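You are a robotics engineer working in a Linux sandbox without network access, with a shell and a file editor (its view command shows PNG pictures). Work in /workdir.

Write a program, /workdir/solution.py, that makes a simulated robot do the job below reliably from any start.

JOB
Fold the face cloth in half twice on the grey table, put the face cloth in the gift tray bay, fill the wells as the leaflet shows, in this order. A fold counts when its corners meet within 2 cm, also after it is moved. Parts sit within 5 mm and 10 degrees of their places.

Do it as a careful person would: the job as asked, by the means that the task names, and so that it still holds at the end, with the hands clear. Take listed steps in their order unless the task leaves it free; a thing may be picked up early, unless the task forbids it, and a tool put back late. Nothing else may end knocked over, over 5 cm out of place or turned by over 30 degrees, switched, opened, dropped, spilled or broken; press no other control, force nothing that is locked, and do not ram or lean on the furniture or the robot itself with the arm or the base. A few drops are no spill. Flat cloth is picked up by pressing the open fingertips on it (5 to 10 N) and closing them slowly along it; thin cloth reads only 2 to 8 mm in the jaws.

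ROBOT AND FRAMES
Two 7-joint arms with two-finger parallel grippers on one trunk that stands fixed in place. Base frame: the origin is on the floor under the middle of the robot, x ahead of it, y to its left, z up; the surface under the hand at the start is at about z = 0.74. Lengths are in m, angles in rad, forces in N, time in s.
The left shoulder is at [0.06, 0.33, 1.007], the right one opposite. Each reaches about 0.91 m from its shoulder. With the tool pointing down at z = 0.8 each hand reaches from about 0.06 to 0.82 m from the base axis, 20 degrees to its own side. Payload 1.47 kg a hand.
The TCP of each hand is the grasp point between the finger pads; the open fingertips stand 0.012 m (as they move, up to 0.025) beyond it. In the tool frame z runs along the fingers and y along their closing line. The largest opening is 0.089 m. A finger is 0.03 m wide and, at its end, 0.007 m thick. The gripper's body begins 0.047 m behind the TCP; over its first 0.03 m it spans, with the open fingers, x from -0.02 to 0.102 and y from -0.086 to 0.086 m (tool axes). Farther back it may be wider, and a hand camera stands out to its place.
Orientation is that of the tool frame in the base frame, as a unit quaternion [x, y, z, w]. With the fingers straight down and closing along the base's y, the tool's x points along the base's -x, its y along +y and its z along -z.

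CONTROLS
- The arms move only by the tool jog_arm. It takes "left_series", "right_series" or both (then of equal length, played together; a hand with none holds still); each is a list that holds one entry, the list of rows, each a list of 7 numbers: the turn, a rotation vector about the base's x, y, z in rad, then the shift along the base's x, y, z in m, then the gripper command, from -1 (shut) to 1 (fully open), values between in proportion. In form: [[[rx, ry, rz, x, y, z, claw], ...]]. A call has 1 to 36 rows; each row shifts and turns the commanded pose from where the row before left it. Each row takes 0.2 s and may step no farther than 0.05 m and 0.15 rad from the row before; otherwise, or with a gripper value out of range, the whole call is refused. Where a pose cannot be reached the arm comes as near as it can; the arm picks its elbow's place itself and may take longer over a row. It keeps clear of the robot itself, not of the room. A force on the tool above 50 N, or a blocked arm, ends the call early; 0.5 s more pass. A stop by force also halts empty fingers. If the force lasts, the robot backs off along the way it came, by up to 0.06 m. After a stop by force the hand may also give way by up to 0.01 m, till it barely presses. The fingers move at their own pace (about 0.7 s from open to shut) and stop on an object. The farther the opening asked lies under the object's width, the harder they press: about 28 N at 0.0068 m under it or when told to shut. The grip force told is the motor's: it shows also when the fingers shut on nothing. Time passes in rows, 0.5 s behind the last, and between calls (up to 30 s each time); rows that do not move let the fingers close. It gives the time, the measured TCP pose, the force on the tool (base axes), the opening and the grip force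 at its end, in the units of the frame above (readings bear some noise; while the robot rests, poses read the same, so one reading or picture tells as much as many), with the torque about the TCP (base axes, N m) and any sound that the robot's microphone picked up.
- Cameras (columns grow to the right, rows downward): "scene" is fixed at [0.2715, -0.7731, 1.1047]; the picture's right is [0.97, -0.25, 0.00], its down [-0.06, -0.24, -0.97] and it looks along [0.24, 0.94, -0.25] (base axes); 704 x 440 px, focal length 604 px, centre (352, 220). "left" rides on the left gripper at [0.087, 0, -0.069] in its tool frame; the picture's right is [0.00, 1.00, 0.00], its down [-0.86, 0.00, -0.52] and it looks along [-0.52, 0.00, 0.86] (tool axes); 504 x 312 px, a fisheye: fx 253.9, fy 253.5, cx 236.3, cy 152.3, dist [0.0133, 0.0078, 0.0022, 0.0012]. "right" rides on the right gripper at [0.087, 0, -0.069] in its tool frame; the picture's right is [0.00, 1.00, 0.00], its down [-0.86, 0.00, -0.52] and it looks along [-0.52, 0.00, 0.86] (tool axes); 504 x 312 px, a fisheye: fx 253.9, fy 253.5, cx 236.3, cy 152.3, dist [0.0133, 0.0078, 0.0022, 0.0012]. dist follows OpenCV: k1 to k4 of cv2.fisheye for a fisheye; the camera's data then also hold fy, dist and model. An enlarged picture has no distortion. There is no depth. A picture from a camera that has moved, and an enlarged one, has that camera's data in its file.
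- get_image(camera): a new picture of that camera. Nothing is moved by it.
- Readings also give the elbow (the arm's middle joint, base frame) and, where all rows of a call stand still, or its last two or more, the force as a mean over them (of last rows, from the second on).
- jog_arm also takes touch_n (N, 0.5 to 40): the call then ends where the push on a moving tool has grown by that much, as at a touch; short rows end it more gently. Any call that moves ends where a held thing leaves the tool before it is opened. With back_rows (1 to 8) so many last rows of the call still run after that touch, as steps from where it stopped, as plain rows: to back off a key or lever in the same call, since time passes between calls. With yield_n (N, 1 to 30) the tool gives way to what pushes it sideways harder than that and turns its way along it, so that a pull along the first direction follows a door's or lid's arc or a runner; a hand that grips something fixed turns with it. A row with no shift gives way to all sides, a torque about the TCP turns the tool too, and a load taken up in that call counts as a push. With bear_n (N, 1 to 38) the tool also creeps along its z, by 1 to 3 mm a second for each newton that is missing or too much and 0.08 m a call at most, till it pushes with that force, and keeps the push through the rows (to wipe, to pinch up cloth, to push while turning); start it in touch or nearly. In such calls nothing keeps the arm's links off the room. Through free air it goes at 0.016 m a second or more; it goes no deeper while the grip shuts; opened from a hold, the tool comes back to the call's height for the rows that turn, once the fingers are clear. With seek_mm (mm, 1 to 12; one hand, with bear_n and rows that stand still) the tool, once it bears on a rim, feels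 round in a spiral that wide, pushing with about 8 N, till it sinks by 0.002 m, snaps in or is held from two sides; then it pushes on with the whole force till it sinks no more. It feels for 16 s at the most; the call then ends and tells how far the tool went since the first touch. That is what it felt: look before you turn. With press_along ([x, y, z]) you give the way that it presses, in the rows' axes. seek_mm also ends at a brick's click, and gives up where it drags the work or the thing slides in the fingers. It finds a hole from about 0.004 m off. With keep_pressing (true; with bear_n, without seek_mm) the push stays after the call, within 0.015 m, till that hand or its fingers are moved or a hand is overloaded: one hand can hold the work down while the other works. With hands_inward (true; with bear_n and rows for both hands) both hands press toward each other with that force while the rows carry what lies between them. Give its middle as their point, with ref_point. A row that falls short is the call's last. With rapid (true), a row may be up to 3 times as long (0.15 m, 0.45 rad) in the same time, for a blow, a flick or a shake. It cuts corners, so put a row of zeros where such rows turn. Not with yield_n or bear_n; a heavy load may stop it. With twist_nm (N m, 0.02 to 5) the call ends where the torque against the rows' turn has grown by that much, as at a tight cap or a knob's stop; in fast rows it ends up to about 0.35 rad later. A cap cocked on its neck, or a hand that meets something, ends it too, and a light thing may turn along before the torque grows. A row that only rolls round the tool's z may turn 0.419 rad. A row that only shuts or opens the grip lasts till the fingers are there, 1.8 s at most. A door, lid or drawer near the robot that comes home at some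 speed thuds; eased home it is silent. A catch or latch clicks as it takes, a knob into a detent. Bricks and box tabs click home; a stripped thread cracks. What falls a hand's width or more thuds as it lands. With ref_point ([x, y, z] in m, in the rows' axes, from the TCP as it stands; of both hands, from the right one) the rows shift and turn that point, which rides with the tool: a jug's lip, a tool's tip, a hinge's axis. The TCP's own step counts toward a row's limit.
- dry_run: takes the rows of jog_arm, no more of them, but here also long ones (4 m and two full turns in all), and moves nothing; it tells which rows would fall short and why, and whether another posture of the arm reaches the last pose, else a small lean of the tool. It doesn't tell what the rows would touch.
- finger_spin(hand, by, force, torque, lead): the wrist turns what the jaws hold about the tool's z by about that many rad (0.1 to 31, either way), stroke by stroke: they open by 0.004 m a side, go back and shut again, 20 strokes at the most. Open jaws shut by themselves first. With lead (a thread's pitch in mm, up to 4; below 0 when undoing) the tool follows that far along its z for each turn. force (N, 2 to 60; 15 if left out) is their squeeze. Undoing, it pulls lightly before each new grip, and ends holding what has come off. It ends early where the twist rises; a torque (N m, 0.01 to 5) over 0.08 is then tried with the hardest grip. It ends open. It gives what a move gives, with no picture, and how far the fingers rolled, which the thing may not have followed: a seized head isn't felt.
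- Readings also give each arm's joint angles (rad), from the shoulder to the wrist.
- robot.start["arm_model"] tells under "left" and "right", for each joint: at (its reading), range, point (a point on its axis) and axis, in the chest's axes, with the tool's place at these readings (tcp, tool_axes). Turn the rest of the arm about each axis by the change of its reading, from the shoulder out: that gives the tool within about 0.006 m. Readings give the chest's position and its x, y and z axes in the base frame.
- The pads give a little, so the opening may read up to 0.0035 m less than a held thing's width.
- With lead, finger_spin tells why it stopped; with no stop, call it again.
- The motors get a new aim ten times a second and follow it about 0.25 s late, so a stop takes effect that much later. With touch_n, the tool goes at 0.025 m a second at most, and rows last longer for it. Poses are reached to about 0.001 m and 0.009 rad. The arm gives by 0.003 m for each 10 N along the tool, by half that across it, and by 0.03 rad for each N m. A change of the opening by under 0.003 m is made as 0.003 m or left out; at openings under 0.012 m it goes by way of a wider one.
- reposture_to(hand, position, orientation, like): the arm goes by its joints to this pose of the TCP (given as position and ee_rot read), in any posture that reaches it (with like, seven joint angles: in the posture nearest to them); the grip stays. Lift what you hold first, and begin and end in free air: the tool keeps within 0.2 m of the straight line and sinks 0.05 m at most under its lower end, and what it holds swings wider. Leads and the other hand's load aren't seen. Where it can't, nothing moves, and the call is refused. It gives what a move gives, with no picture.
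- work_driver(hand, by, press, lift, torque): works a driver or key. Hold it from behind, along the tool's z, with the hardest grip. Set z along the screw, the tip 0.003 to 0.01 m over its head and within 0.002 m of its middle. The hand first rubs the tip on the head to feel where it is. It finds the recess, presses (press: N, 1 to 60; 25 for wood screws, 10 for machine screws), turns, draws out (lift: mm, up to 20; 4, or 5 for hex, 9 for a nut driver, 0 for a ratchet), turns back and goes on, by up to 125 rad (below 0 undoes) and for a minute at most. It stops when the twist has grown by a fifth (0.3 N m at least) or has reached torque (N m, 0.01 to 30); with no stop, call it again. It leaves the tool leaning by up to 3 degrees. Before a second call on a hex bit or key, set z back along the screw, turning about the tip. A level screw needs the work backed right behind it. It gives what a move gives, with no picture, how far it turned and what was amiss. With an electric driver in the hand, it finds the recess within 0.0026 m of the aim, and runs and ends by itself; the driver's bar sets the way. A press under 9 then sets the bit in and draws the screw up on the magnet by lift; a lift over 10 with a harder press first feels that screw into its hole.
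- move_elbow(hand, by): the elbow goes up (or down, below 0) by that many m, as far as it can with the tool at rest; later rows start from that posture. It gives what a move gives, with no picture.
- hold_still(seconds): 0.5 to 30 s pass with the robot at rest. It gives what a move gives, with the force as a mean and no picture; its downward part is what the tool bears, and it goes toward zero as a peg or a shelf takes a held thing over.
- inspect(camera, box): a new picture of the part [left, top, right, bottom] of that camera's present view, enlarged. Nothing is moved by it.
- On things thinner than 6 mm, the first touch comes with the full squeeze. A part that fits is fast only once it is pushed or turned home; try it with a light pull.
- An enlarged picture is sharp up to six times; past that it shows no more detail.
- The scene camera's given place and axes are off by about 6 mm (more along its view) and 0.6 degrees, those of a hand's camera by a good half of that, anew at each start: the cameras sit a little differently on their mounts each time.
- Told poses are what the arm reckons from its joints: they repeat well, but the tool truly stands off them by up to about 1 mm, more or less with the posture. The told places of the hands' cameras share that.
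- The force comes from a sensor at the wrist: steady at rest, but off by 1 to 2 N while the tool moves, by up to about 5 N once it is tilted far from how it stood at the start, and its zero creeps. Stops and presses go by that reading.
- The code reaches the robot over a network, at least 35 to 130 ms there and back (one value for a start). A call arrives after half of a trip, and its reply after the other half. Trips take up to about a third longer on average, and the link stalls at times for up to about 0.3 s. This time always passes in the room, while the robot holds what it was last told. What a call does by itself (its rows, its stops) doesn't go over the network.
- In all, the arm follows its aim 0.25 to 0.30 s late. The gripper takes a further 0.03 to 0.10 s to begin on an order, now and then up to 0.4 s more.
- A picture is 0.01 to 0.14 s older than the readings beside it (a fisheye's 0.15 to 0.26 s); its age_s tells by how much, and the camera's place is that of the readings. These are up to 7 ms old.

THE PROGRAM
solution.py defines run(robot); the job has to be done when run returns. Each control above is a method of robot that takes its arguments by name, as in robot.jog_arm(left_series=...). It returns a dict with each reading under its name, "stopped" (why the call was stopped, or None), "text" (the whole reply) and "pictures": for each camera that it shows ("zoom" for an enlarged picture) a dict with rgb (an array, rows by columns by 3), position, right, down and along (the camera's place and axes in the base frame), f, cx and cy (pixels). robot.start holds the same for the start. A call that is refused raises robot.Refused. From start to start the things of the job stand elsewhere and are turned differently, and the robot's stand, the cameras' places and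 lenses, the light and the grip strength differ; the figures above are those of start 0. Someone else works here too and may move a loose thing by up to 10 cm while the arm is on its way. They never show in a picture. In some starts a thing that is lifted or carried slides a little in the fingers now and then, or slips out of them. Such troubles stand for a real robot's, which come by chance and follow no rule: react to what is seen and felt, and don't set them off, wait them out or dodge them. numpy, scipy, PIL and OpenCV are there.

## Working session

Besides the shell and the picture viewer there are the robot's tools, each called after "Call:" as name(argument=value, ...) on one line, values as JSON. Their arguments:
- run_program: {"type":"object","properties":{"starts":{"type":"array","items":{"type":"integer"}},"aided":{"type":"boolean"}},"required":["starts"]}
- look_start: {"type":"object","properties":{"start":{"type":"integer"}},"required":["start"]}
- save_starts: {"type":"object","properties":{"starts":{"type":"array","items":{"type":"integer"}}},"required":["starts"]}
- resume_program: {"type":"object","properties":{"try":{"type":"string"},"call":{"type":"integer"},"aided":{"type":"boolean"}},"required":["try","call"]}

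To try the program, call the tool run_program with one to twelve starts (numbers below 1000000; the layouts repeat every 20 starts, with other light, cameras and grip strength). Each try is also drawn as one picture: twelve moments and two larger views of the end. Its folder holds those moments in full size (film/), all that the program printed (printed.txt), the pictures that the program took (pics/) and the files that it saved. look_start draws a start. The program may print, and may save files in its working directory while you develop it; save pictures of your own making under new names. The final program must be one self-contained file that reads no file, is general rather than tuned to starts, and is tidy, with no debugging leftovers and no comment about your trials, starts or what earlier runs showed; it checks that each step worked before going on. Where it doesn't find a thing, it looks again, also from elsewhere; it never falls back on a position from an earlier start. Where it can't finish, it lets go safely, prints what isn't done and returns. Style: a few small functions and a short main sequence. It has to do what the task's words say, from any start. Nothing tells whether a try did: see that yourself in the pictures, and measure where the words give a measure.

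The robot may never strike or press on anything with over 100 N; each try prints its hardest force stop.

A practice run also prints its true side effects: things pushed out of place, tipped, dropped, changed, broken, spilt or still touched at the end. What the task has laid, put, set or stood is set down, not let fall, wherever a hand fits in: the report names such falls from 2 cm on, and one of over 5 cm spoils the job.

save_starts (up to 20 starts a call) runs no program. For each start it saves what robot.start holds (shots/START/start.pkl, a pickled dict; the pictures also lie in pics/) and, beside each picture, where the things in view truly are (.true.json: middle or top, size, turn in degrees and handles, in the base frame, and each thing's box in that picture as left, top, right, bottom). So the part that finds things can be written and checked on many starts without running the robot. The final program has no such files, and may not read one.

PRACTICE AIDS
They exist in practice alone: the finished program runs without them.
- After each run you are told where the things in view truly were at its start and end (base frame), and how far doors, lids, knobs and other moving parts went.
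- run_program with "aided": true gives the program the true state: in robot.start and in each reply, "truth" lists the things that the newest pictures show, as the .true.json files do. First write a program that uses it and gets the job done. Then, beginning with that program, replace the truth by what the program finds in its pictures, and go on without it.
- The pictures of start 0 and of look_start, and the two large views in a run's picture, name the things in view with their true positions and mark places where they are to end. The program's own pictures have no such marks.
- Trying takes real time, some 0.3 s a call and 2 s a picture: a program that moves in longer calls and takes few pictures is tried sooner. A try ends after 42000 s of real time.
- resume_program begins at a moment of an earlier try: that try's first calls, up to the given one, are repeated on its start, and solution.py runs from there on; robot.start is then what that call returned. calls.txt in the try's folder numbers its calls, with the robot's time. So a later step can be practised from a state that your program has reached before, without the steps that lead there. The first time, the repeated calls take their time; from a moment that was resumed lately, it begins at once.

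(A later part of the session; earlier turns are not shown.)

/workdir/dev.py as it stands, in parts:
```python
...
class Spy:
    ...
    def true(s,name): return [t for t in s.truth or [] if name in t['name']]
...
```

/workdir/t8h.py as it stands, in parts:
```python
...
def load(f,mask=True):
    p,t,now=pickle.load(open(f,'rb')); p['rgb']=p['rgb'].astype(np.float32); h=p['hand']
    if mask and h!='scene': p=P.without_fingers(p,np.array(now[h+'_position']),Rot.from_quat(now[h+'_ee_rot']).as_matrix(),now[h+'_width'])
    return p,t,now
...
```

```bash
cd /workdir && for s in 0 12 1 5; do echo "=== $s"; cat runs/015_start$s/log.txt | cut -c1-220; done
```

```text
=== 0
3 t=6.3 search_tray  -> [ 0.627  -0.0565  0.    ]
21 t=27.9 front_edge  -> 0.3360
tray err [ 1.02   -2.0517  0.0336] edge err -0.002980033757236822 parts 11
23 t=32.3 sight_part  -> [0.4932 0.18  ]
27 t=40.5 carry  -> True
29 t=43.5 set_down  -> True
31 t=44.8 sight_part  -> [0.433  0.1814]
35 t=52.4 carry  -> True
37 t=55.2 set_down  -> True
   pic 40 left -133,96,3 -205,33,3 -173,-118,3 -47,83,4 open 0.36 top 57
40 t=59.0 corner_pair  -> (([0.5413 0.1873],59.4547,.,2.0167),([0.6683 0.3929],-143.6463,.,1.2519))
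40 t=59.0 can_take  -> False
   mv 45 t66.0 l w19.2 tip[-163   69   19] | -133,100,8 -209,32,3 -173,-119,3 -30,79,6 open 0.38 top 53 
45 t=66.0 pinch  -> True
   mv 47 t67.8 l w17.3 tip[-310  148   23] | -296,187,11 -334,94,3 -227,-24,3 -197,217,6 open 0.37 top 52 
48 t=70.4 drag  -> [0.4369 0.3992]
   pic 50 left -300,189,7 -337,93,3 -229,-27,3 -199,219,5 open 0.42 top 52
50 t=72.3 corner_pair  -> (([0.4827 0.2807],90.8906,.,1.9579),([0.5113 0.5286],-126.0558,.,1.1894))
50 t=72.3 can_take  -> True
   pic 53 right -300,189,7 -337,93,3 -229,-27,3 -199,219,5 open 0.42 top 52
53 t=76.7 corner_near  -> ([0.4796 0.2835],83.1565,.,5.9301)
   mv 57 t81.3 r w4.3 tip[-218    2   10] | -300,189,8 -338,93,3 -236,-15,3 -199,219,5 open 0.41 top 50 
57 t=81.3 pinch  -> True
   pic 58 left -300,189,8 -338,93,3 -236,-15,3 -199,219,5 open 0.41 top 50
58 t=81.3 corner_near  -> ([0.5117 0.5288],-126.3114,.,1.0182)
   mv 62 t86.5 l w4.3 tip[-209  201    4] | -298,188,3 -338,93,3 -236,-15,4 -208,208,1 open 0.43 top 51 
62 t=86.5 pinch  -> True
62 t=86.5 take_corners  -> True
   mv 64 t89.1 l w4.3 tip[-199  189  287] r w4.0 tip[-190   -9  296] | -256,234,54 -212,-30,41 -207,-27,291 -199,200,281 open 0.20 top 302 
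   mv 66 t91.3 l w4.3 tip[-199  218  286] | -235,252,50 -209,-14,39 -208,-26,291 -198,228,280 open 0.15 top 302 STOP
   mv 68 t94.9 l w4.3 tip[-413  213   86] r w4.0 tip[-405   -9   92] | -231,256,3 -212,-19,3 -421,-28,86 -413,223,79 open 0.73 top 97 
   mv 70 t96.5 l w4.3 tip[-329  205   94] r w4.0 tip[-329   -8   98] | -231,257,3 -212,-19,3 -345,-28,93 -328,214,85 open 0.56 top 108 
   pic 71 left -231,257,3 -212,-19,3 -345,-27,93 -328,214,85 open 0.56 top 108
71 t=96.5 corner_near  -> ([0.4768 0.5642],-129.0760,.,0.5360)
   pic 72 right -231,257,3 -212,-19,3 -345,-27,93 -328,214,85 open 0.56 top 108
72 t=96.5 corner_near  -> ([0.4987 0.2906],138.8107,.,0.8734)
   mv 74 t98.7 l w4.3 tip[-251  231   12] r w4.0 tip[-238    7   20] | -231,257,4 -211,-19,3 -253,-13,15 -251,241,7 open 0.49 top 27 
74 t=98.7 first_fold  -> True
   pic 78 left -230,257,3 -215,-20,3 -210,-17,7 -232,252,9 open 0.51 top 21
78 t=106.6 as_patch  -> ([0.4269 0.424 ],94.1636,0.2794,0.1413,0.9528)
   mv 83 t113.3 l w9.6 tip[-289  225    8] | -232,243,3 -214,4,3 -210,7,7 -237,257,9 open 0.45 top 29 
83 t=113.3 pinch  -> True
   mv 85 t119.7 l w9.6 tip[-285  124   78] | -228,137,66 -247,264,4 -210,237,9 -230,154,77 open 0.33 top 97 
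   pic 86 left -228,137,66 -247,264,4 -210,237,9 -230,154,77 open 0.33 top 97
86 t=119.7 corner_near  -> ([0.4995 0.5408],-144.1189,.,4.5963)
   mv 88 t121.7 l w9.2 tip[-286  194   18] | -231,203,13 -243,264,4 -207,235,9 -232,221,26 open 0.28 top 45 
88 t=121.7 second_fold  -> True
   pic 91 left -235,184,12 -248,246,4 -212,219,9 -235,211,20 open 0.29 top 43
91 t=125.3 as_patch  -> ([0.4256 0.4752],91.9732,0.1551,0.1508,0.8976)
   mv 96 t135.8 l w8.9 tip[-282  207   13] | -233,207,14 -248,271,4 -211,244,9 -236,233,23 open 0.29 top 41 
96 t=135.8 pinch  -> True
   mv 98 t142.2 l w8.4 tip[ -84 -200   24] | -37,-202,12 -62,-142,10 -25,-163,13 -36,-177,31 open 0.28 top 48 
98 t=142.2 into_bay  -> True
   pic 101 left -37,-204,13 -62,-142,10 -25,-162,11 -33,-171,14 open 0.29 top 43
101 t=145.6 as_patch  -> ([0.6162 0.0858],95.1058,0.1566,0.1576,0.8881)
=== 12
3 t=6.4 search_tray  -> [ 0.625  -0.1615  0.    ]
21 t=28.8 front_edge  -> 0.3362
tray err [ 1.1836 -1.322   0.1004] edge err -0.0028163530921136437 parts 11
23 t=33.7 sight_part  -> [0.3516 0.0765]
27 t=43.7 carry  -> True
29 t=46.5 set_down  -> True
   pic 32 left -133,96,3 -205,33,3 -173,-118,3 -47,83,4 open 0.36 top 57
32 t=50.0 corner_pair  -> (([0.5373 0.0871],59.8437,.,2.0512),([0.6649 0.2945],-143.1364,.,1.3250))
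32 t=50.0 can_take  -> False
   mv 37 t58.1 l w16.5 tip[-166   69   20] | -135,100,15 -210,35,3 -169,-118,3 -32,78,5 open 0.37 top 56 
37 t=58.1 pinch  -> True
   mv 39 t59.9 l w14.5 tip[-308  151   23] | -289,188,10 -336,101,3 -223,-19,3 -184,207,5 open 0.37 top 53 
40 t=62.6 drag  -> [0.4369 0.3011]
   pic 42 left -290,191,10 -337,101,3 -227,-23,3 -180,209,6 open 0.40 top 52
42 t=64.6 corner_pair  -> (([0.4843 0.1841],91.0035,.,1.8560),([0.5299 0.4214],-133.5111,.,1.1003))
42 t=64.6 can_take  -> True
   pic 45 right -290,191,10 -337,101,3 -227,-23,3 -180,209,6 open 0.40 top 52
45 t=69.1 corner_near  -> ([0.4793 0.1825],83.7796,.,5.4591)
   mv 49 t73.4 r w4.0 tip[-218    0   10] | -290,191,10 -337,101,3 -235,-12,4 -180,209,6 open 0.41 top 51 
49 t=73.4 pinch  -> True
   pic 50 left -290,191,10 -337,101,3 -235,-12,4 -180,209,6 open 0.41 top 51
50 t=73.4 corner_near  -> ([0.5294 0.4212],-134.2458,.,1.0157)
   mv 54 t82.0 l w6.0 tip[-193  195    4] | -288,190,6 -337,101,3 -235,-13,5 -192,198,3 open 0.43 top 52 
54 t=82.0 pinch  -> True
54 t=82.0 take_corners  -> True
   mv 56 t85.3 l w4.7 tip[-198  192  287] r w3.5 tip[-189   -7  296] | -206,247,56 -213,-19,39 -204,-22,290 -196,196,284 open 0.18 top 302 
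   mv 58 t87.7 l w4.7 tip[-199  226  288] | -224,263,52 -206,-4,39 -204,-21,290 -197,230,284 open 0.14 top 302 STOP
   mv 60 t91.8 l w4.7 tip[-413  220   85] r w3.5 tip[-405   -8   93] | -235,264,3 -213,-11,3 -420,-23,86 -411,224,81 open 0.73 top 97 
   mv 62 t93.6 l w4.7 tip[-329  211   94] r w3.5 tip[-329   -8   98] | -235,264,3 -213,-11,3 -344,-23,92 -326,216,90 open 0.56 top 107 
   pic 63 left -235,264,3 -213,-11,3 -344,-23,92 -326,216,90 open 0.56 top 107
63 t=93.6 corner_near  -> ([0.4723 0.4749],-126.9449,.,0.5916)
   pic 64 right -235,264,3 -213,-11,3 -344,-23,92 -326,216,90 open 0.56 top 107
64 t=93.6 corner_near  -> ([0.4977 0.1986],139.3807,.,0.9068)
   mv 66 t95.7 l w4.7 tip[-255  243   12] r w3.5 tip[-239   13   21] | -232,262,4 -214,-15,3 -253,-4,15 -252,248,8 open 0.49 top 26 
66 t=95.7 first_fold  -> True
   pic 70 left -232,261,3 -223,-16,3 -225,-10,10 -235,262,9 open 0.50 top 20
70 t=103.2 as_patch  -> ([0.4201 0.3312],92.3823,0.2828,0.1410,0.9582)
   mv 75 t109.8 l w10.5 tip[-292  232    8] | -252,266,4 -220,4,3 -221,10,10 -248,271,9 open 0.46 top 26 
75 t=109.8 pinch  -> True
   mv 77 t116.3 l w9.2 tip[-291  135   78] | -235,155,72 -254,293,3 -215,253,11 -238,165,73 open 0.30 top 96 
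   pic 78 left -235,155,72 -254,293,3 -215,253,11 -238,165,73 open 0.30 top 96
78 t=116.3 corner_near  -> ([0.4541 0.5042],-121.9950,.,1.8272)
   mv 80 t118.2 l w9.2 tip[-312  230   18] | -263,263,15 -253,304,3 -212,260,10 -274,275,19 open 0.27 top 39 
80 t=118.2 second_fold  -> True
   pic 83 left -261,246,14 -252,287,3 -208,246,10 -269,255,11 open 0.29 top 47
83 t=122.7 as_patch  -> ([0.4259 0.4094],98.9459,0.1579,0.1640,0.7882)
   mv 88 t129.6 l w11.2 tip[-286  241   17] | -263,251,14 -268,298,3 -212,263,11 -275,261,11 open 0.26 top 36 
88 t=129.6 pinch  -> True
   mv 90 t136.3 l w10.0 tip[ -85 -201   28] | -62,-193,19 -77,-197,11 -82,-161,7 -69,-188,21 open 0.21 top 46 
90 t=136.3 into_bay  -> True
   pic 93 left -55,-206,27 -74,-207,18 -77,-169,7 -63,-200,26 open 0.22 top 58
93 t=140.9 as_patch  -> ([ 0.6085 -0.0314],85.4647,0.1449,0.1514,0.7733)
=== 1
3 t=6.4 search_tray  -> [ 0.723  -0.1565  0.    ]
   !! 14 right hand out of reach, approached as far as the arm can: row 6 (row 6: the arm is stretched; short by 0.004 m and 0.07 rad)
21 t=32.5 front_edge  -> 0.4356
tray err [-0.3895 -1.4686 -0.185 ] edge err -0.0033895160940117797 parts 11
   pic 24 left -133,96,3 -205,33,3 -173,-118,3 -47,83,4 open 0.36 top 57
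24 t=37.4 corner_pair  -> (([0.6361 0.0886],59.5070,.,1.8871),([0.7631 0.2937],-143.7783,.,1.3159))
24 t=37.4 can_take  -> False
   mv 29 t45.1 l w11.1 tip[-168   75   21] | -133,100,6 -211,36,3 -173,-119,3 -42,83,4 open 0.36 top 52 
29 t=45.1 pinch  -> True
   mv 31 t47.0 l w9.6 tip[-311  152   22] | -287,189,9 -335,99,3 -238,-28,3 -180,204,5 open 0.38 top 53 
32 t=49.8 drag  -> [0.5341 0.2991]
   pic 34 left -283,191,5 -328,101,3 -246,-36,3 -166,205,6 open 0.44 top 54
34 t=51.7 corner_pair  -> (([0.5636 0.171 ],79.9453,.,1.9083),([0.6426 0.4156],-135.9087,.,1.0865))
34 t=51.7 can_take  -> True
   pic 37 right -283,191,5 -328,101,3 -246,-36,3 -166,205,6 open 0.44 top 54
37 t=55.6 corner_near  -> ([0.5581 0.1694],73.2010,.,5.3011)
   mv 41 t60.3 r w3.9 tip[-234  -14   10] | -283,191,6 -328,101,3 -251,-24,4 -166,205,6 open 0.43 top 52 
41 t=60.3 pinch  -> True
   pic 42 left -283,191,6 -328,101,3 -251,-24,4 -166,205,6 open 0.43 top 52
42 t=60.3 corner_near  -> ([0.6434 0.4179],-136.2361,.,1.0015)
   mv 46 t65.1 l w6.0 tip[-179  192    4] | -280,190,3 -328,101,3 -252,-24,4 -179,195,13 open 0.44 top 52 
46 t=65.1 pinch  -> True
46 t=65.1 take_corners  -> True
   mv 48 t68.4 l w5.1 tip[-200  193  287] r w3.9 tip[-190   -8  297] | -213,243,51 -195,-27,40 -203,-22,291 -201,195,297 open 0.18 top 302 
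   mv 50 t70.9 l w5.1 tip[-199  229  287] | -215,260,49 -209,-4,40 -204,-21,290 -200,232,297 open 0.13 top 302 STOP
   mv 52 t74.3 l w5.1 tip[-413  221   85] r w3.9 tip[-405   -9   92] | -229,264,3 -206,-12,3 -418,-23,86 -415,224,94 open 0.74 top 97 
   mv 54 t76.0 l w5.1 tip[-330  214   94] r w3.9 tip[-330   -7   98] | -229,264,3 -206,-12,3 -344,-21,92 -333,219,103 open 0.58 top 105 
   pic 55 left -229,264,3 -206,-12,3 -344,-21,92 -333,219,103 open 0.58 top 105
55 t=76.0 corner_near  -> ([0.5788 0.474 ],-126.1310,.,0.2859)
   pic 56 right -229,264,3 -206,-12,3 -344,-21,92 -333,219,103 open 0.58 top 105
56 t=76.0 corner_near  -> ([0.6037 0.1969],139.0302,.,0.8656)
   mv 58 t78.4 l w5.1 tip[-248  242   12] r w3.9 tip[-232   10   21] | -229,264,3 -204,-11,3 -244,-5,15 -249,246,21 open 0.49 top 26 
58 t=78.4 first_fold  -> True
   pic 62 left -229,264,4 -204,-12,3 -201,-6,8 -225,262,16 open 0.50 top 22
62 t=85.6 as_patch  -> ([0.5315 0.3306],95.1930,0.2823,0.1414,0.9396)
   mv 67 t93.0 l w10.5 tip[-285  231    7] | -232,253,5 -207,2,3 -203,8,7 -238,270,7 open 0.45 top 26 
67 t=93.0 pinch  -> True
   mv 69 t99.4 l w9.3 tip[-282  133   77] | -228,154,72 -278,289,3 -221,257,10 -231,172,79 open 0.31 top 94 
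   pic 70 left -227,155,73 -278,289,3 -221,257,10 -230,172,79 open 0.31 top 94
70 t=99.4 corner_near  -> ([0.5879 0.4692],-127.6488,.,1.1079)
   mv 72 t101.2 l w9.6 tip[-284  202   18] | -235,227,15 -276,292,3 -220,259,10 -240,245,19 open 0.28 top 43 
72 t=101.2 second_fold  -> True
   pic 75 left -232,214,8 -275,279,3 -219,248,10 -228,232,11 open 0.29 top 47
75 t=105.2 as_patch  -> ([0.5279 0.3959],97.3681,0.1706,0.1485,0.8122)
   mv 80 t111.8 l w6.0 tip[-285  233   11] | -233,239,11 -268,278,5 -228,271,12 -233,253,28 open 0.28 top 49 
80 t=111.8 pinch  -> True
   !! 81 left hand out of reach, approached as far as the arm can: row 23 (row 23: joint 1 at its end (1 is at the shoulder); short by 0.023 m and 0.017 rad)
   mv 82 t118.0 l w5.1 tip[ -97 -233  146] | -50,-221,155 -63,-226,107 -80,-128,41 -54,-219,181 open 0.24 top 181 
82 t=118.0 into_bay  -> True
   !! 83 left hand out of reach, approached as far as the arm can: row 3 (row 3: joint 1 at its end (1 is at the shoulder); short by 0.038 m and 0.0 rad)
   pic 85 left -78,-167,24 -99,-158,12 -80,-128,41 -86,-154,38 open 0.31 top 50
85 t=121.7 as_patch  -> ([ 0.7196 -0.0053],134.4781,0.1621,0.1715,0.8545)
=== 5
3 t=6.5 search_tray  -> [ 0.732  -0.0615  0.    ]
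   !! 14 right hand out of reach, approached as far as the arm can: row 5 (row 5: the arm is stretched; short by 0.009 m and 0.175 rad)
21 t=30.5 front_edge  -> 0.4343
tray err [ 0.2624 -0.8195  0.1368] edge err -0.00473763518892506 parts 11
   pic 24 left -133,96,3 -205,33,3 -173,-118,3 -47,83,4 open 0.36 top 57
24 t=35.4 corner_pair  -> (([0.6367 0.1873],59.5072,.,2.0610),([0.7654 0.3964],-143.3998,.,1.2473))
24 t=35.4 can_take  -> False
   mv 29 t43.1 l w12.9 tip[-167   77   20] | -137,103,11 -211,35,3 -173,-118,3 -40,82,4 open 0.36 top 54 
29 t=43.1 pinch  -> True
   mv 31 t45.1 l w11.6 tip[-312  155   22] | -297,190,9 -336,96,3 -226,-22,3 -183,207,4 open 0.37 top 53 
32 t=48.0 drag  -> [0.533  0.4025]
   pic 34 left -292,192,3 -331,100,3 -235,-32,3 -169,208,6 open 0.43 top 53
34 t=50.1 corner_pair  -> (([0.5754 0.2754],84.2802,.,1.7828),([0.6413 0.5225],-134.7570,.,1.0886))
34 t=50.1 can_take  -> False
   mv 39 t58.6 l w17.7 tip[-310  168   10] | -303,188,2 -331,94,3 -234,-31,3 -177,211,6 open 0.40 top 57 
39 t=58.6 pinch  -> True
   mv 41 t60.5 l w16.0 tip[-336  166   22] | -331,189,11 -349,100,3 -234,-26,3 -215,220,6 open 0.40 top 61 
42 t=63.1 drag  -> [0.5393 0.4166]
   pic 44 left -327,191,3 -349,100,3 -235,-26,3 -205,224,6 open 0.45 top 57
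44 t=65.2 corner_pair  -> (([0.5755 0.2813],93.7034,.,1.7423),([0.604  0.5376],-126.1767,.,1.1392))
44 t=65.2 can_take  -> False
   mv 49 t74.5 l w15.0 tip[-343  162    7] | -340,183,1 -341,103,3 -233,-27,3 -223,226,6 open 0.42 top 58 
49 t=74.5 pinch  -> True
   mv 51 t75.7 l w13.6 tip[-336  168   23] | -339,187,9 -341,110,4 -231,-27,3 -224,228,6 open 0.42 top 64 
52 t=77.7 drag  -> [0.5493 0.4289]
   pic 54 left -331,196,3 -342,109,3 -231,-28,3 -211,228,6 open 0.47 top 56
54 t=79.7 corner_pair  -> (([0.5796 0.2793],96.7355,.,1.7989),([0.5976 0.5414],-123.1268,.,1.2473))
54 t=79.7 can_take  -> False
   mv 59 t88.2 l w11.9 tip[-352  174    7] | -345,185,1 -342,109,3 -226,-26,3 -227,231,6 open 0.43 top 55 
59 t=88.2 pinch  -> True
   mv 61 t89.4 l w11.6 tip[-335  186   23] | -332,192,11 -343,114,3 -226,-26,3 -218,232,6 open 0.43 top 57 
62 t=91.4 drag  -> [0.5543 0.4379]
```

```bash
cd /workdir && for s in 3 8 11 19; do echo "=== $s"; cat runs/015_start$s/log.txt | grep -v "sight_part\|carry \|set_down\|search_tray\|front_edge" | awk '/first_fold/{p=1} p||/tray err|can_take|!!/' | cut -c1-200; done
```

```text
=== 3
   !! 14 right hand out of reach, approached as far as the arm can: row 5 (row 5: the arm is stretched; short by 0.003 m and 0.035 rad)
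tray err [-0.002  -1.0476 -0.0295] edge err -0.004001974371744155 parts 11
32 t=50.4 can_take  -> False
42 t=64.5 can_take  -> False
52 t=78.0 can_take  -> False
62 t=90.4 can_take  -> False
=== 8
tray err [ 0.4612 -1.6855  0.0145] edge err -0.003538826183920707 parts 11
32 t=49.8 can_take  -> False
42 t=65.1 can_take  -> True
66 t=94.3 first_fold  -> True
   pic 70 left -230,256,4 -213,-20,3 -210,-17,8 -228,252,11 open 0.50 top 22
70 t=101.5 as_patch  -> ([0.477  0.3237],93.0218,0.2837,0.1418,0.9362)
   mv 75 t108.1 l w10.8 tip[-286  225    7] | -247,257,3 -214,-5,3 -210,-2,8 -238,262,8 open 0.46 top 25 
75 t=108.1 pinch  -> True
   mv 77 t109.8 l w10.1 tip[-285  121   96] | -239,146,88 -214,-5,3 -210,-2,8 -229,154,94 open 0.29 top 113 
   mv 79 t111.5 l w10.1 tip[-276   15   21] | -228,41,25 -212,-6,3 -206,-2,7 -222,48,36 open 0.23 top 40 
   pic 82 left -219,-4,27 -214,4,3 -207,8,7 -208,-27,3 open 0.28 top 42
82 t=115.6 as_patch  -> ([0.4843 0.2568],-88.3556,0.1615,0.1454,0.9420)
   mv 87 t124.6 l w8.7 tip[-271    0   13] | -230,12,54 -214,-13,7 -207,-11,11 -221,-40,18 open 0.25 top 54 
87 t=124.6 pinch  -> True
   !! 88 left hand out of reach, approached as far as the arm can: row 27 (row 27: joint 1 at its end (1 is at the shoulder); short by 0.007 m and 0.052 rad)
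   mv 89 t130.7 l w7.2 tip[ -92 -250  143] | -136,-255,173 -134,-137,8 -135,-205,137 -121,-195,140 open 0.17 top 173 
89 t=130.7 into_bay  -> True
   !! 90 left hand out of reach, approached as far as the arm can: row 3 (row 3: joint 1 at its end (1 is at the shoulder); short by 0.039 m and 0.0 rad)
   pic 92 left -149,-192,47 -138,-138,7 -168,-184,18 -143,-156,13 open 0.27 top 59
92 t=133.9 as_patch  -> ([ 0.6563 -0.0195],75.9793,0.1631,0.1525,0.8494)
=== 11
tray err [ 0.3084 -0.1134  0.2101] edge err -0.0036915695081099487 parts 11
32 t=53.4 can_take  -> False
42 t=68.1 can_take  -> True
66 t=98.9 first_fold  -> True
   pic 70 left -228,256,3 -212,-21,3 -206,-18,5 -228,250,9 open 0.51 top 21
70 t=106.6 as_patch  -> ([0.4307 0.3225],93.7976,0.2819,0.1424,0.9434)
   mv 75 t114.7 l w9.6 tip[-284  224    8] | -231,243,4 -210,3,3 -203,7,5 -234,258,23 open 0.45 top 36 
75 t=114.7 pinch  -> True
   mv 77 t116.4 l w9.2 tip[-281  119   97] | -233,145,93 -210,3,3 -203,7,5 -232,155,112 open 0.27 top 120 
   mv 79 t118.2 l w9.6 tip[-270   14   22] | -228,45,28 -210,2,3 -201,5,6 -222,49,43 open 0.21 top 49 
   pic 82 left -204,-37,12 -208,2,3 -199,5,6 -198,-52,3 open 0.30 top 30
   pic 84 left -204,-37,12 -208,2,3 -199,5,6 -198,-52,3 open 0.30 top 30
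84 t=125.7 as_patch  -> ([0.4418 0.2377],-86.6861,0.1666,0.1451,0.9333)
   mv 89 t135.1 l w10.4 tip[-262  -22   12] | -211,-50,13 -206,-19,3 -197,-15,5 -214,-69,4 open 0.27 top 32 
89 t=135.1 pinch  -> True
   mv 91 t143.5 l w7.6 tip[ -85 -194   27] | -129,-158,35 -194,-186,38 -171,-125,29 -95,-229,31 open 0.24 top 58 
91 t=143.5 into_bay  -> True
   pic 94 left -142,-186,21 -195,-203,39 -171,-138,14 -94,-254,36 open 0.27 top 56
94 t=148.8 as_patch  -> ([ 0.6015 -0.0096],87.5962,0.1555,0.1779,0.7084)
=== 19
tray err [-0.5333 -0.7108  0.0737] edge err -0.005533254392169951 parts 11
40 t=64.2 can_take  -> False
50 t=78.9 can_take  -> True
74 t=105.7 first_fold  -> True
   pic 78 left -228,254,3 -215,-22,3 -207,-17,3 -222,252,13 open 0.51 top 22
78 t=112.3 as_patch  -> ([0.432  0.4247],92.6386,0.2853,0.1439,0.9437)
   mv 83 t119.1 l w8.1 tip[-281  230    6] | -246,261,7 -214,-4,3 -206,1,3 -237,266,17 open 0.47 top 27 
83 t=119.1 pinch  -> True
   mv 85 t120.8 l w7.5 tip[-279  120   96] | -238,148,94 -214,-4,3 -206,1,3 -233,153,108 open 0.30 top 119 
   mv 87 t122.4 l w7.5 tip[-272   16   21] | -229,42,25 -214,-4,3 -204,1,4 -222,43,41 open 0.24 top 52 
   pic 90 left -217,-4,20 -214,4,3 -203,10,4 -204,-22,3 open 0.29 top 46
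90 t=126.7 as_patch  -> ([0.4377 0.36  ],-85.6246,0.1621,0.1454,0.9425)
   mv 95 t135.9 l w10.9 tip[-266    3   12] | -220,-9,40 -214,-12,3 -204,-9,4 -219,-35,3 open 0.24 top 46 
95 t=135.9 pinch  -> True
   mv 97 t143.6 l w8.3 tip[ -86 -197   24] | -136,-191,48 -98,-178,6 -116,-173,7 -134,-164,7 open 0.25 top 55 
97 t=143.6 into_bay  -> True
   pic 100 left -140,-199,20 -104,-197,7 -121,-193,7 -151,-189,7 open 0.26 top 41
100 t=147.1 as_patch  -> ([0.643  0.0643],100.4107,0.1527,0.1556,0.8813)
```

```bash
cd /workdir && cat mont.py pp.py; python3 mont.py 4 300 runs/015_start0/sc_0{74,83,85,88,96,98}.jpg runs/015_start12/sc_0{66,75,77,80,88,90}.jpg
```

```text
import sys,cv2,numpy as np
def montage(ims,cols=3,h=400):
    ims=[cv2.resize(i,(int(i.shape[1]*h/i.shape[0]),h),interpolation=cv2.INTER_AREA) for i in ims]
    rows=[np.hstack(ims[i:i+cols]) for i in range(0,len(ims),cols)]
    W=max(r.shape[1] for r in rows)
    return np.vstack([np.pad(r,((0,0),(0,W-r.shape[1]),(0,0))) for r in rows])
if __name__=='__main__':
    cols,h=int(sys.argv[1]),int(sys.argv[2]); ims=[]
    for f in sys.argv[3:]:
        im=cv2.imread(f); cv2.putText(im,f.split('/')[-1][:-4],(5,20),0,0.6,(0,0,255),2); ims.append(im)
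    cv2.imwrite('/workdir/v/a.png',montage(ims,cols,h))
"""pp.py cols h run/pic_*.pkl -> v/a.png"""
import sys,pickle,numpy as np,cv2
from PIL import Image
cols,h=int(sys.argv[1]),int(sys.argv[2]); ims=[]
for f in sys.argv[3:]:
    p=pickle.load(open(f,'rb'))[0]; im=np.clip(p['rgb'].astype(np.float32),0,255).astype(np.uint8)
    im=cv2.resize(im,(int(im.shape[1]*h/im.shape[0]),h),interpolation=cv2.INTER_AREA)
    cv2.putText(im,f.split('/')[-2][4:]+' '+f.split('_')[-1][:3],(3,14),0,.5,(255,0,255),1); ims.append(im)
w=max(i.shape[1] for i in ims); rows=(len(ims)+cols-1)//cols
out=np.zeros((rows*h,cols*w,3),np.uint8)
for k,i in enumerate(ims): out[k//cols*h:k//cols*h+h,k%cols*w:k%cols*w+i.shape[1]]=i
Image.fromarray(out).save('v/a.png'); print(out.shape)
```

View /workdir/v/a.png

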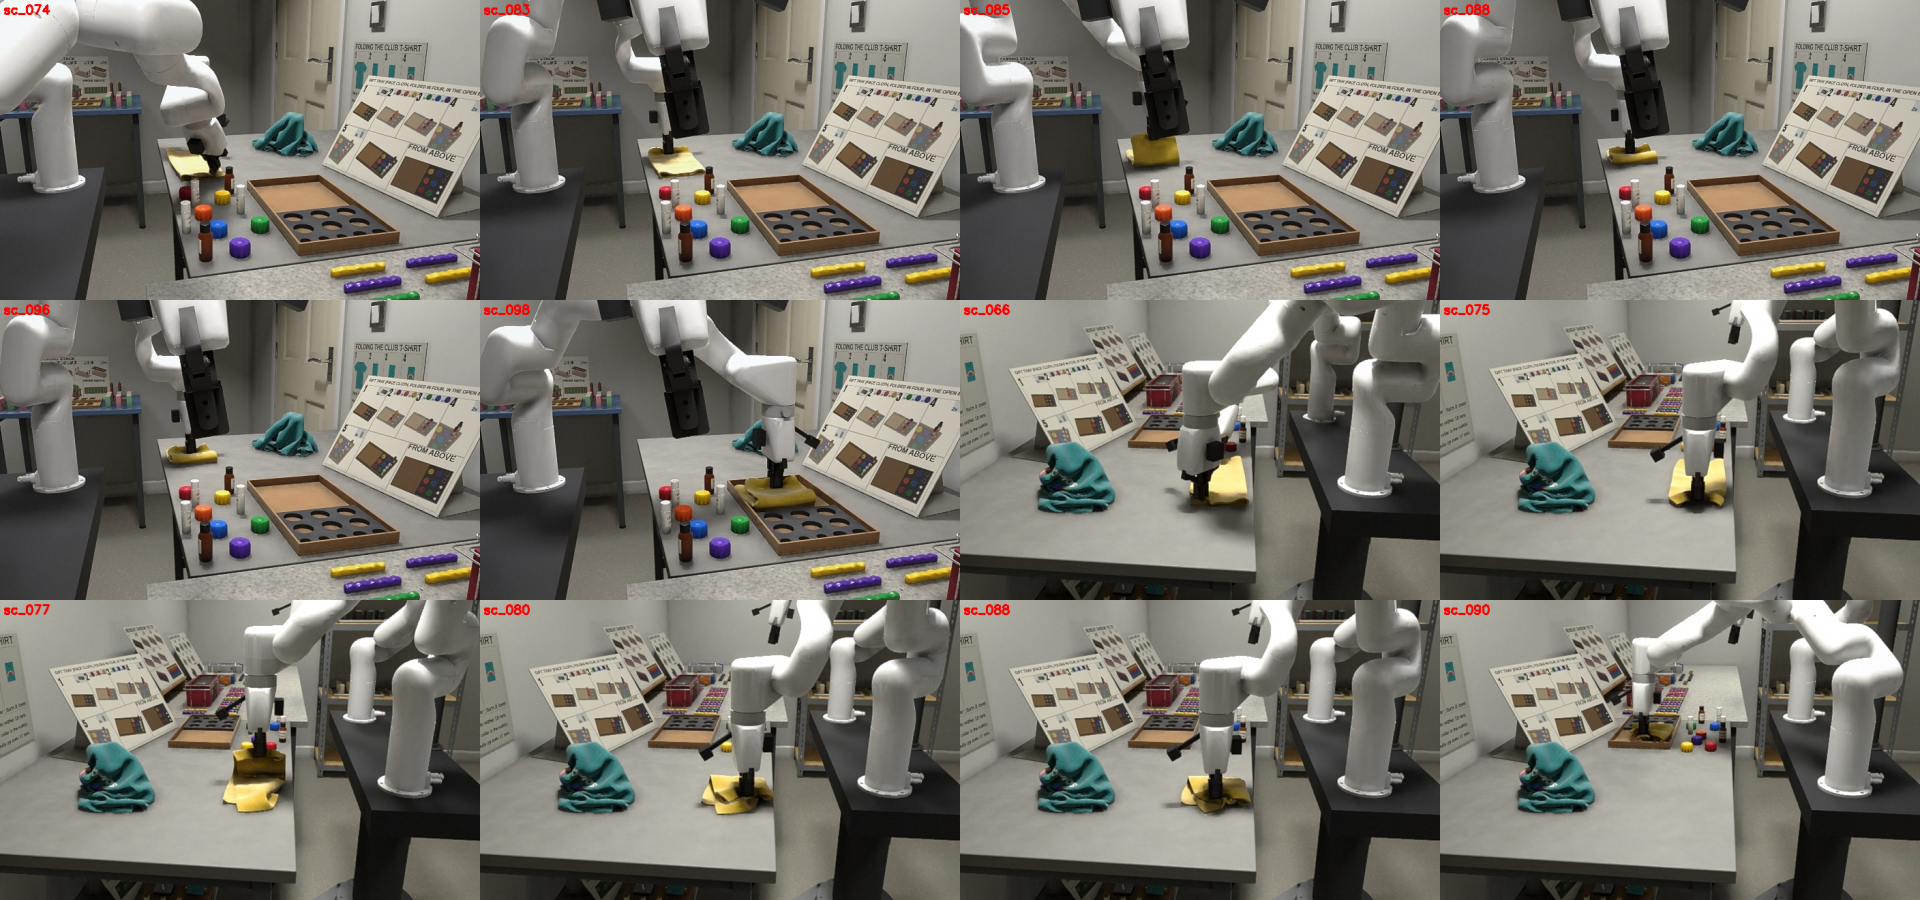

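```bash
cd /workdir && ls runs; for r in runs/009* runs/010* runs/011* runs/012*; do echo "== $r"; cat $r/log.txt 2>/dev/null | cut -c1-200 | tail -22; done; sed -n 1,200p runs/012*/solution.py | head -70
```

```text
002_start0
003_start0
004_start0
004_start20
004_start40
004_start60
005_start0
005_start100
005_start120
005_start140
005_start20
005_start40
005_start60
005_start80
006_start0
006_start100
006_start20
006_start40
006_start60
006_start80
007_start0
007_start100
007_start20
007_start40
007_start60
007_start80
008_start0
008_start1
008_start20
008_start27
008_start45
008_start52
008_start63
008_start76
009_start52
010_start52
011_start52
012_start52
013_start10
013_start11
013_start13
013_start14
013_start17
013_start19
013_start2
013_start3
013_start4
013_start5
013_start8
014_start0
014_start1
014_start12
014_start6
014_start7
014_start9
015_start0
015_start1
015_start11
015_start12
015_start14
015_start19
015_start3
015_start4
015_start5
015_start6
015_start8
015_start9
== runs/009_start52
variant 1
  touch t=49.6 p=[0.4559, 0.3466, 0.7706] F=[0.4, 0.2, 2.7] w=0.05 gf=0.1 stop
  bear t=50.8 p=[0.4559, 0.3466, 0.7695] F=[-0.3, 0.2, 6.1] w=0.05 gf=0.2 stop=None
  shut t=54.1 p=[0.456, 0.3462, 0.7718] F=[0.3, 0.8, 6.8] w=0.0096 gf=27.6 stop=None
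t=55.9 p=[0.453, 0.3466, 0.9232] F=[-0.1, -0.1, -0.4] w=0.0092 gf=27.3 stop=None
hang t 55.9 [[0.516, 0.364, 0.771], [0.511, 0.354, 0.77], [0.534, 0.343, 0.799], [0.508, 0.374, 0.775]] 0.09 0.916
laid t 58.9 [[0.522, 0.339, 0.746], [0.518, 0.326, 0.746], [0.532, 0.348, 0.751], [0.517, 0.352, 0.743]] 0.26 0.78
4 t 63.2 [[0.522, 0.32, 0.745], [0.519, 0.307, 0.746], [0.533, 0.328, 0.75], [0.518, 0.332, 0.743]] 0.28 0.77
== runs/010_start52
variant 2
  touch t=49.5 p=[0.4561, 0.3468, 0.7684] F=[0.3, 0.7, 2.5] w=0.0604 gf=0.3 st
  bear t=50.7 p=[0.4562, 0.3464, 0.7661] F=[-2.5, -0.3, 11.7] w=0.0616 gf=2.9 stop=None
  shut t=53.1 p=[0.4583, 0.3474, 0.7707] F=[0.2, 0.8, 11.9] w=0.0096 gf=27.6 stop=None
t=54.9 p=[0.451, 0.3455, 0.9204] F=[0.1, 0.4, -0.2] w=0.0092 gf=26.7 stop=None
hang t 54.9 [[0.504, 0.353, 0.776], [0.496, 0.347, 0.768], [0.515, 0.328, 0.788], [0.501, 0.362, 0.781]] 0.1 0.923
laid t 58.0 [[0.505, 0.341, 0.743], [0.498, 0.322, 0.743], [0.514, 0.338, 0.745], [0.509, 0.373, 0.743]] 0.25 0.785
4 t 61.5 [[0.508, 0.323, 0.743], [0.501, 0.304, 0.743], [0.516, 0.32, 0.745], [0.511, 0.355, 0.743]] 0.29 0.77
== runs/011_start52
variant 3
  touch t=49.7 p=[0.4559, 0.3467, 0.7685] F=[0.3, 0.3, 2.7] w=0.0604 gf=0.0 st
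  shut t=52.7 p=[0.4573, 0.347, 0.771] F=[1.1, 0.6, 9.9] w=0.014 gf=26.2 stop=None
t=54.5 p=[0.4517, 0.3467, 0.9209] F=[0.5, 0.4, -0.5] w=0.0132 gf=24.7 stop=None
hang t 54.5 [[0.509, 0.355, 0.778], [0.501, 0.347, 0.768], [0.52, 0.332, 0.788], [0.506, 0.363, 0.781]] 0.09 0.923
laid t 57.5 [[0.51, 0.34, 0.743], [0.503, 0.321, 0.743], [0.515, 0.335, 0.746], [0.512, 0.363, 0.743]] 0.25 0.784
4 t 61.0 [[0.511, 0.323, 0.743], [0.504, 0.303, 0.743], [0.516, 0.317, 0.746], [0.513, 0.345, 0.743]] 0.28 0.772
== runs/012_start52
variant 0
  touch t=49.7 p=[0.4563, 0.3469, 0.7702] F=[-0.5, 0.5, 3.2] w=0.05 gf=0.0 sto
  shut t=52.7 p=[0.4572, 0.3463, 0.7716] F=[0.8, 0.3, 7.1] w=0.0096 gf=27.0 stop=None
t=54.5 p=[0.4524, 0.347, 0.9218] F=[0.4, 0.7, -0.5] w=0.0092 gf=25.7 stop=None
hang t 54.5 [[0.513, 0.365, 0.769], [0.508, 0.359, 0.769], [0.533, 0.343, 0.798], [0.502, 0.375, 0.773]] 0.09 0.915
laid t 57.5 [[0.518, 0.338, 0.746], [0.514, 0.325, 0.747], [0.529, 0.346, 0.75], [0.51, 0.348, 0.743]] 0.26 0.78
4 t 61.3 [[0.517, 0.318, 0.746], [0.513, 0.305, 0.746], [0.528, 0.326, 0.749], [0.51, 0.328, 0.743]] 0.28 0.77
import sys,os,time
sys.path.insert(0,'/workdir')
from lib import *
def run(robot):
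    b=Bot(Timed(robot)); O=np.array([0.709,0.211]); C=O+[-0.2,0.12]
    v=run_no()%4; log('variant',v)
    c=np.array([[0.504, 0.489, 0.743], [0.524, 0.213, 0.743], [0.534, 0.222, 0.745], [0.496, 0.487, 0.748]])[:,:2]
    l=(c[0]+c[3])/2; r=(c[1]+c[2])/2; e=unit(l-r); n=np.array([e[1],-e[0]])
    p=(l+r)/2-n*0.06; R=tool(ang(e)-90)
    if v==0: grab(b,'left',p,R,0.05,z0=0.757)
    if v==1: press_pinch(b,'left',p,R,0.05,7,0.757)
    if v==2: press_pinch(b,'left',p,R,0.06,12,0.757,6)
    if v==3: grab(b,'left',p,R,0.06,f=10,z0=0.757)
    r=b.path('left',[(tcp_for(p,0.80,R),),(tcp_for(p,0.90,R),)],step=0.03); log(short(r))
    snap(b,'scene','hang',None)
    q=p+e*0.10
    b.path('left',[(tcp_for(p-e*0.08,0.875,R),),(tcp_for(p-e*0.02,0.84,R),),(tcp_for(q-e*0.03,0.775,R),),(tcp_for(q,0.755,R),)],step=0.03)
    snap(b,'left','laid')
    b.path('left',[(None,None,claw(0.05),1),(tcp_for(q,0.84,R),)])
    t=top_view(b,C,'4')
```

```bash
cd /workdir && python3 pp.py 4 440 runs/015_start8/pic_0{70,82}.pkl runs/015_start19/pic_0{78,90}.pkl runs/015_start11/pic_0{70,84}.pkl runs/015_start0/pic_0{78,91}.pkl
```

```text
(880, 1760, 3)/workdir/pp.py:6: RuntimeWarning: invalid value encountered in cast
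  p=pickle.load(open(f,'rb'))[0]; im=np.clip(p['rgb'].astype(np.float32),0,255).astype(np.uint8)
```

View /workdir/v/a.png

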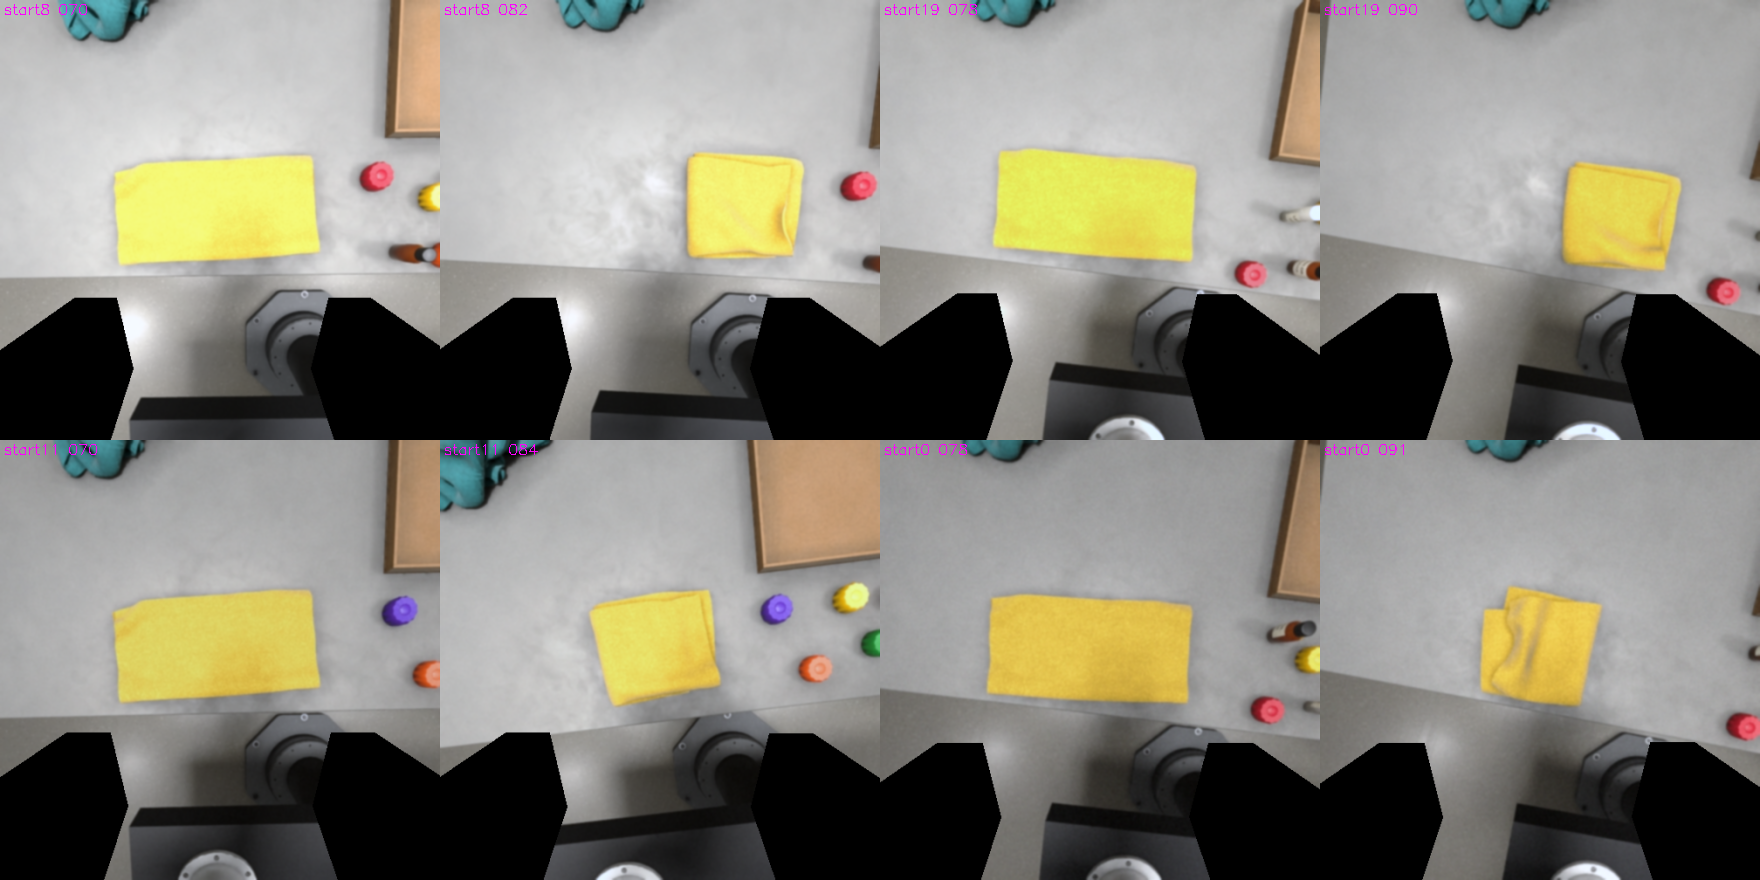

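```bash
cd /workdir && cat t8h.py; python3 - <<'E'
import pickle,json,glob,numpy as np
np.set_printoptions(suppress=True,precision=3,linewidth=200)
for s in range(20):
    t=json.load(open(glob.glob(f'shots/{s}/pics/*scene.true.json')[0]))
    t=t if isinstance(t,list) else t.get('things',t)
    o=[x for x in t if x['name']=='grey table'][0]['top']; print(s,np.round(o[:2],3),end='; ')
st=pickle.load(open('shots/1/start.pkl','rb')); print()
for h in('left','right'):
    m=st['arm_model'][h]; print(h,{k:v for k,v in m.items() if k!='joints'})
    for j in m['joints']: print(j)
for f in ['runs/015_start1/pic_075.pkl','runs/015_start1/pic_085.pkl','runs/015_start8/pic_082.pkl','runs/015_start8/pic_092.pkl','runs/015_start12/pic_093.pkl']:
    r=pickle.load(open(f,'rb'))[2]; print(f,r['left_position'],r['left_joint angles'],r['left_elbow'])
E
grep -n "^8[1-3] " runs/015_start1/texts.txt | cut -c1-700
```

```text
import sys,glob,pickle,numpy as np,prog as P
from scipy.spatial.transform import Rotation as Rot
np.set_printoptions(suppress=True,linewidth=200,precision=4)
def load(f,mask=True):
    p,t,now=pickle.load(open(f,'rb')); p['rgb']=p['rgb'].astype(np.float32); h=p['hand']
    if mask and h!='scene': p=P.without_fingers(p,np.array(now[h+'_position']),Rot.from_quat(now[h+'_ee_rot']).as_matrix(),now[h+'_width'])
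    return p,t,now
def table(s):
    import json
    for f in glob.glob(f'/workdir/shots/{s%20}/**/*scene*.true.json',recursive=True):
        d=json.load(open(f)); d=d if isinstance(d,list) else d.get('things',d)
        for t in d:
            if t['name']=='grey table': return np.array(t.get('top') or t.get('centre'))[:2]
def true_tray(s): return np.r_[table(s)+[-.083,-.3695],0]
def kind(n): return 'vial' if 'vial' in n else 'balm' if 'balm' in n else n.split()[0] if 'guest' in n else None
def u8(p): return np.clip(np.nan_to_num(p['rgb'],nan=0),0,255).astype(np.uint8)[:,:,::-1].copy()
0 [0.709 0.311]; 1 [0.809 0.211]; 2 [0.759 0.261]; 3 [0.759 0.361]; 4 [0.659 0.161]; 5 [0.809 0.311]; 6 [0.809 0.311]; 7 [0.709 0.261]; 8 [0.759 0.211]; 9 [0.709 0.261]; 10 [0.659 0.211]; 11 [0.709 0.211]; 12 [0.709 0.211]; 13 [0.709 0.261]; 14 [0.709 0.161]; 15 [0.709 0.261]; 16 [0.659 0.311]; 17 [0.709 0.261]; 18 [0.709 0.311]; 19 [0.709 0.311]; 
left {'at': [0.89326, -0.14137, -0.38519, 2.09911, -0.05742, 1.17408, -2.60805], 'range': [[-3.05433, 3.05433], [-2.02458, 2.05949], [-3.05433, 3.05433], [-0.05236, 3.15905], [-3.05433, 3.05433], [-1.65806, 3.10669], [-3.05433, 3.05433]], 'point': [[0.06, 0.33, 0.0], [0.06, 0.33, 0.0], [0.0341, 0.3622, 0.2901], [0.0797, 0.337, 0.2969], [0.3796, 0.1649, 0.236], [0.3796, 0.1649, 0.236], [0.4451, 0.1262, 0.139]], 'axis': [[0.0, 0.0, -1.0], [0.7791, 0.6269, 0.0], [0.0884, -0.1098, -0.99], [0.4889, 0.8707, -0.053], [-0.7941, 0.4693, 0.3862], [0.5088, 0.8609, 0.0], [-0.0001, 0.0001, 1.0]], 'slides': [False, False, False, False, False, False, False], 'tcp': [0.4451, 0.1262, -0.0108], 'tool_axes': [[-1.0, 0.0002, -0.0001], [0.0002, 1.0, -0.0001], [0.0001, -0.0001, -1.0]]}
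81:81 jog_arm real 68.5 {'left_series': 31} time: 118.0 | left_position: [0.7036, -0.0224, 0.9086] | left_ft_force: [-0.2, 0.3, 0.0] | left_width: 0.0051 | left_gripper_force: 26.9 | left hand out of reach, approached as far as the arm can: row 23 (row 23: joint 1 at its end (1 is at the shoulder); short by 0.023 m and 0.017 rad) | right_position: [0.3294, -0.4001, 1.0495] | right_ft_force: [-0.1, 0.1, 0.1] | right_width: 0.0504 | right_gripper_force: 0.0
82:82 get_image real 2.1 {'camera': 'scene'} taken
83:83 jog_arm real 13.4 {'left_series': 4} time: 119.7 | left_position: [0.7035, -0.0213, 0.9157] | left_ft_force: [0.5, 0.2, -0.1] | left_width: 0.0651 | left_gripper_force: 0.1 | left hand out of reach, approached as far as the arm can: row 3 (row 3: joint 1 at its end (1 is at the shoulder); short by 0.038 m and 0.0 rad) | right_position: [0.3295, -0.4, 1.0495] | right_ft_force: [-0.1, 0.0, 0.2] | right_width: 0.0504 | right_gripper_force: 0.0Traceback (most recent call last):
  File "<stdin>", line 10, in <module>
KeyError: 'joints'
```

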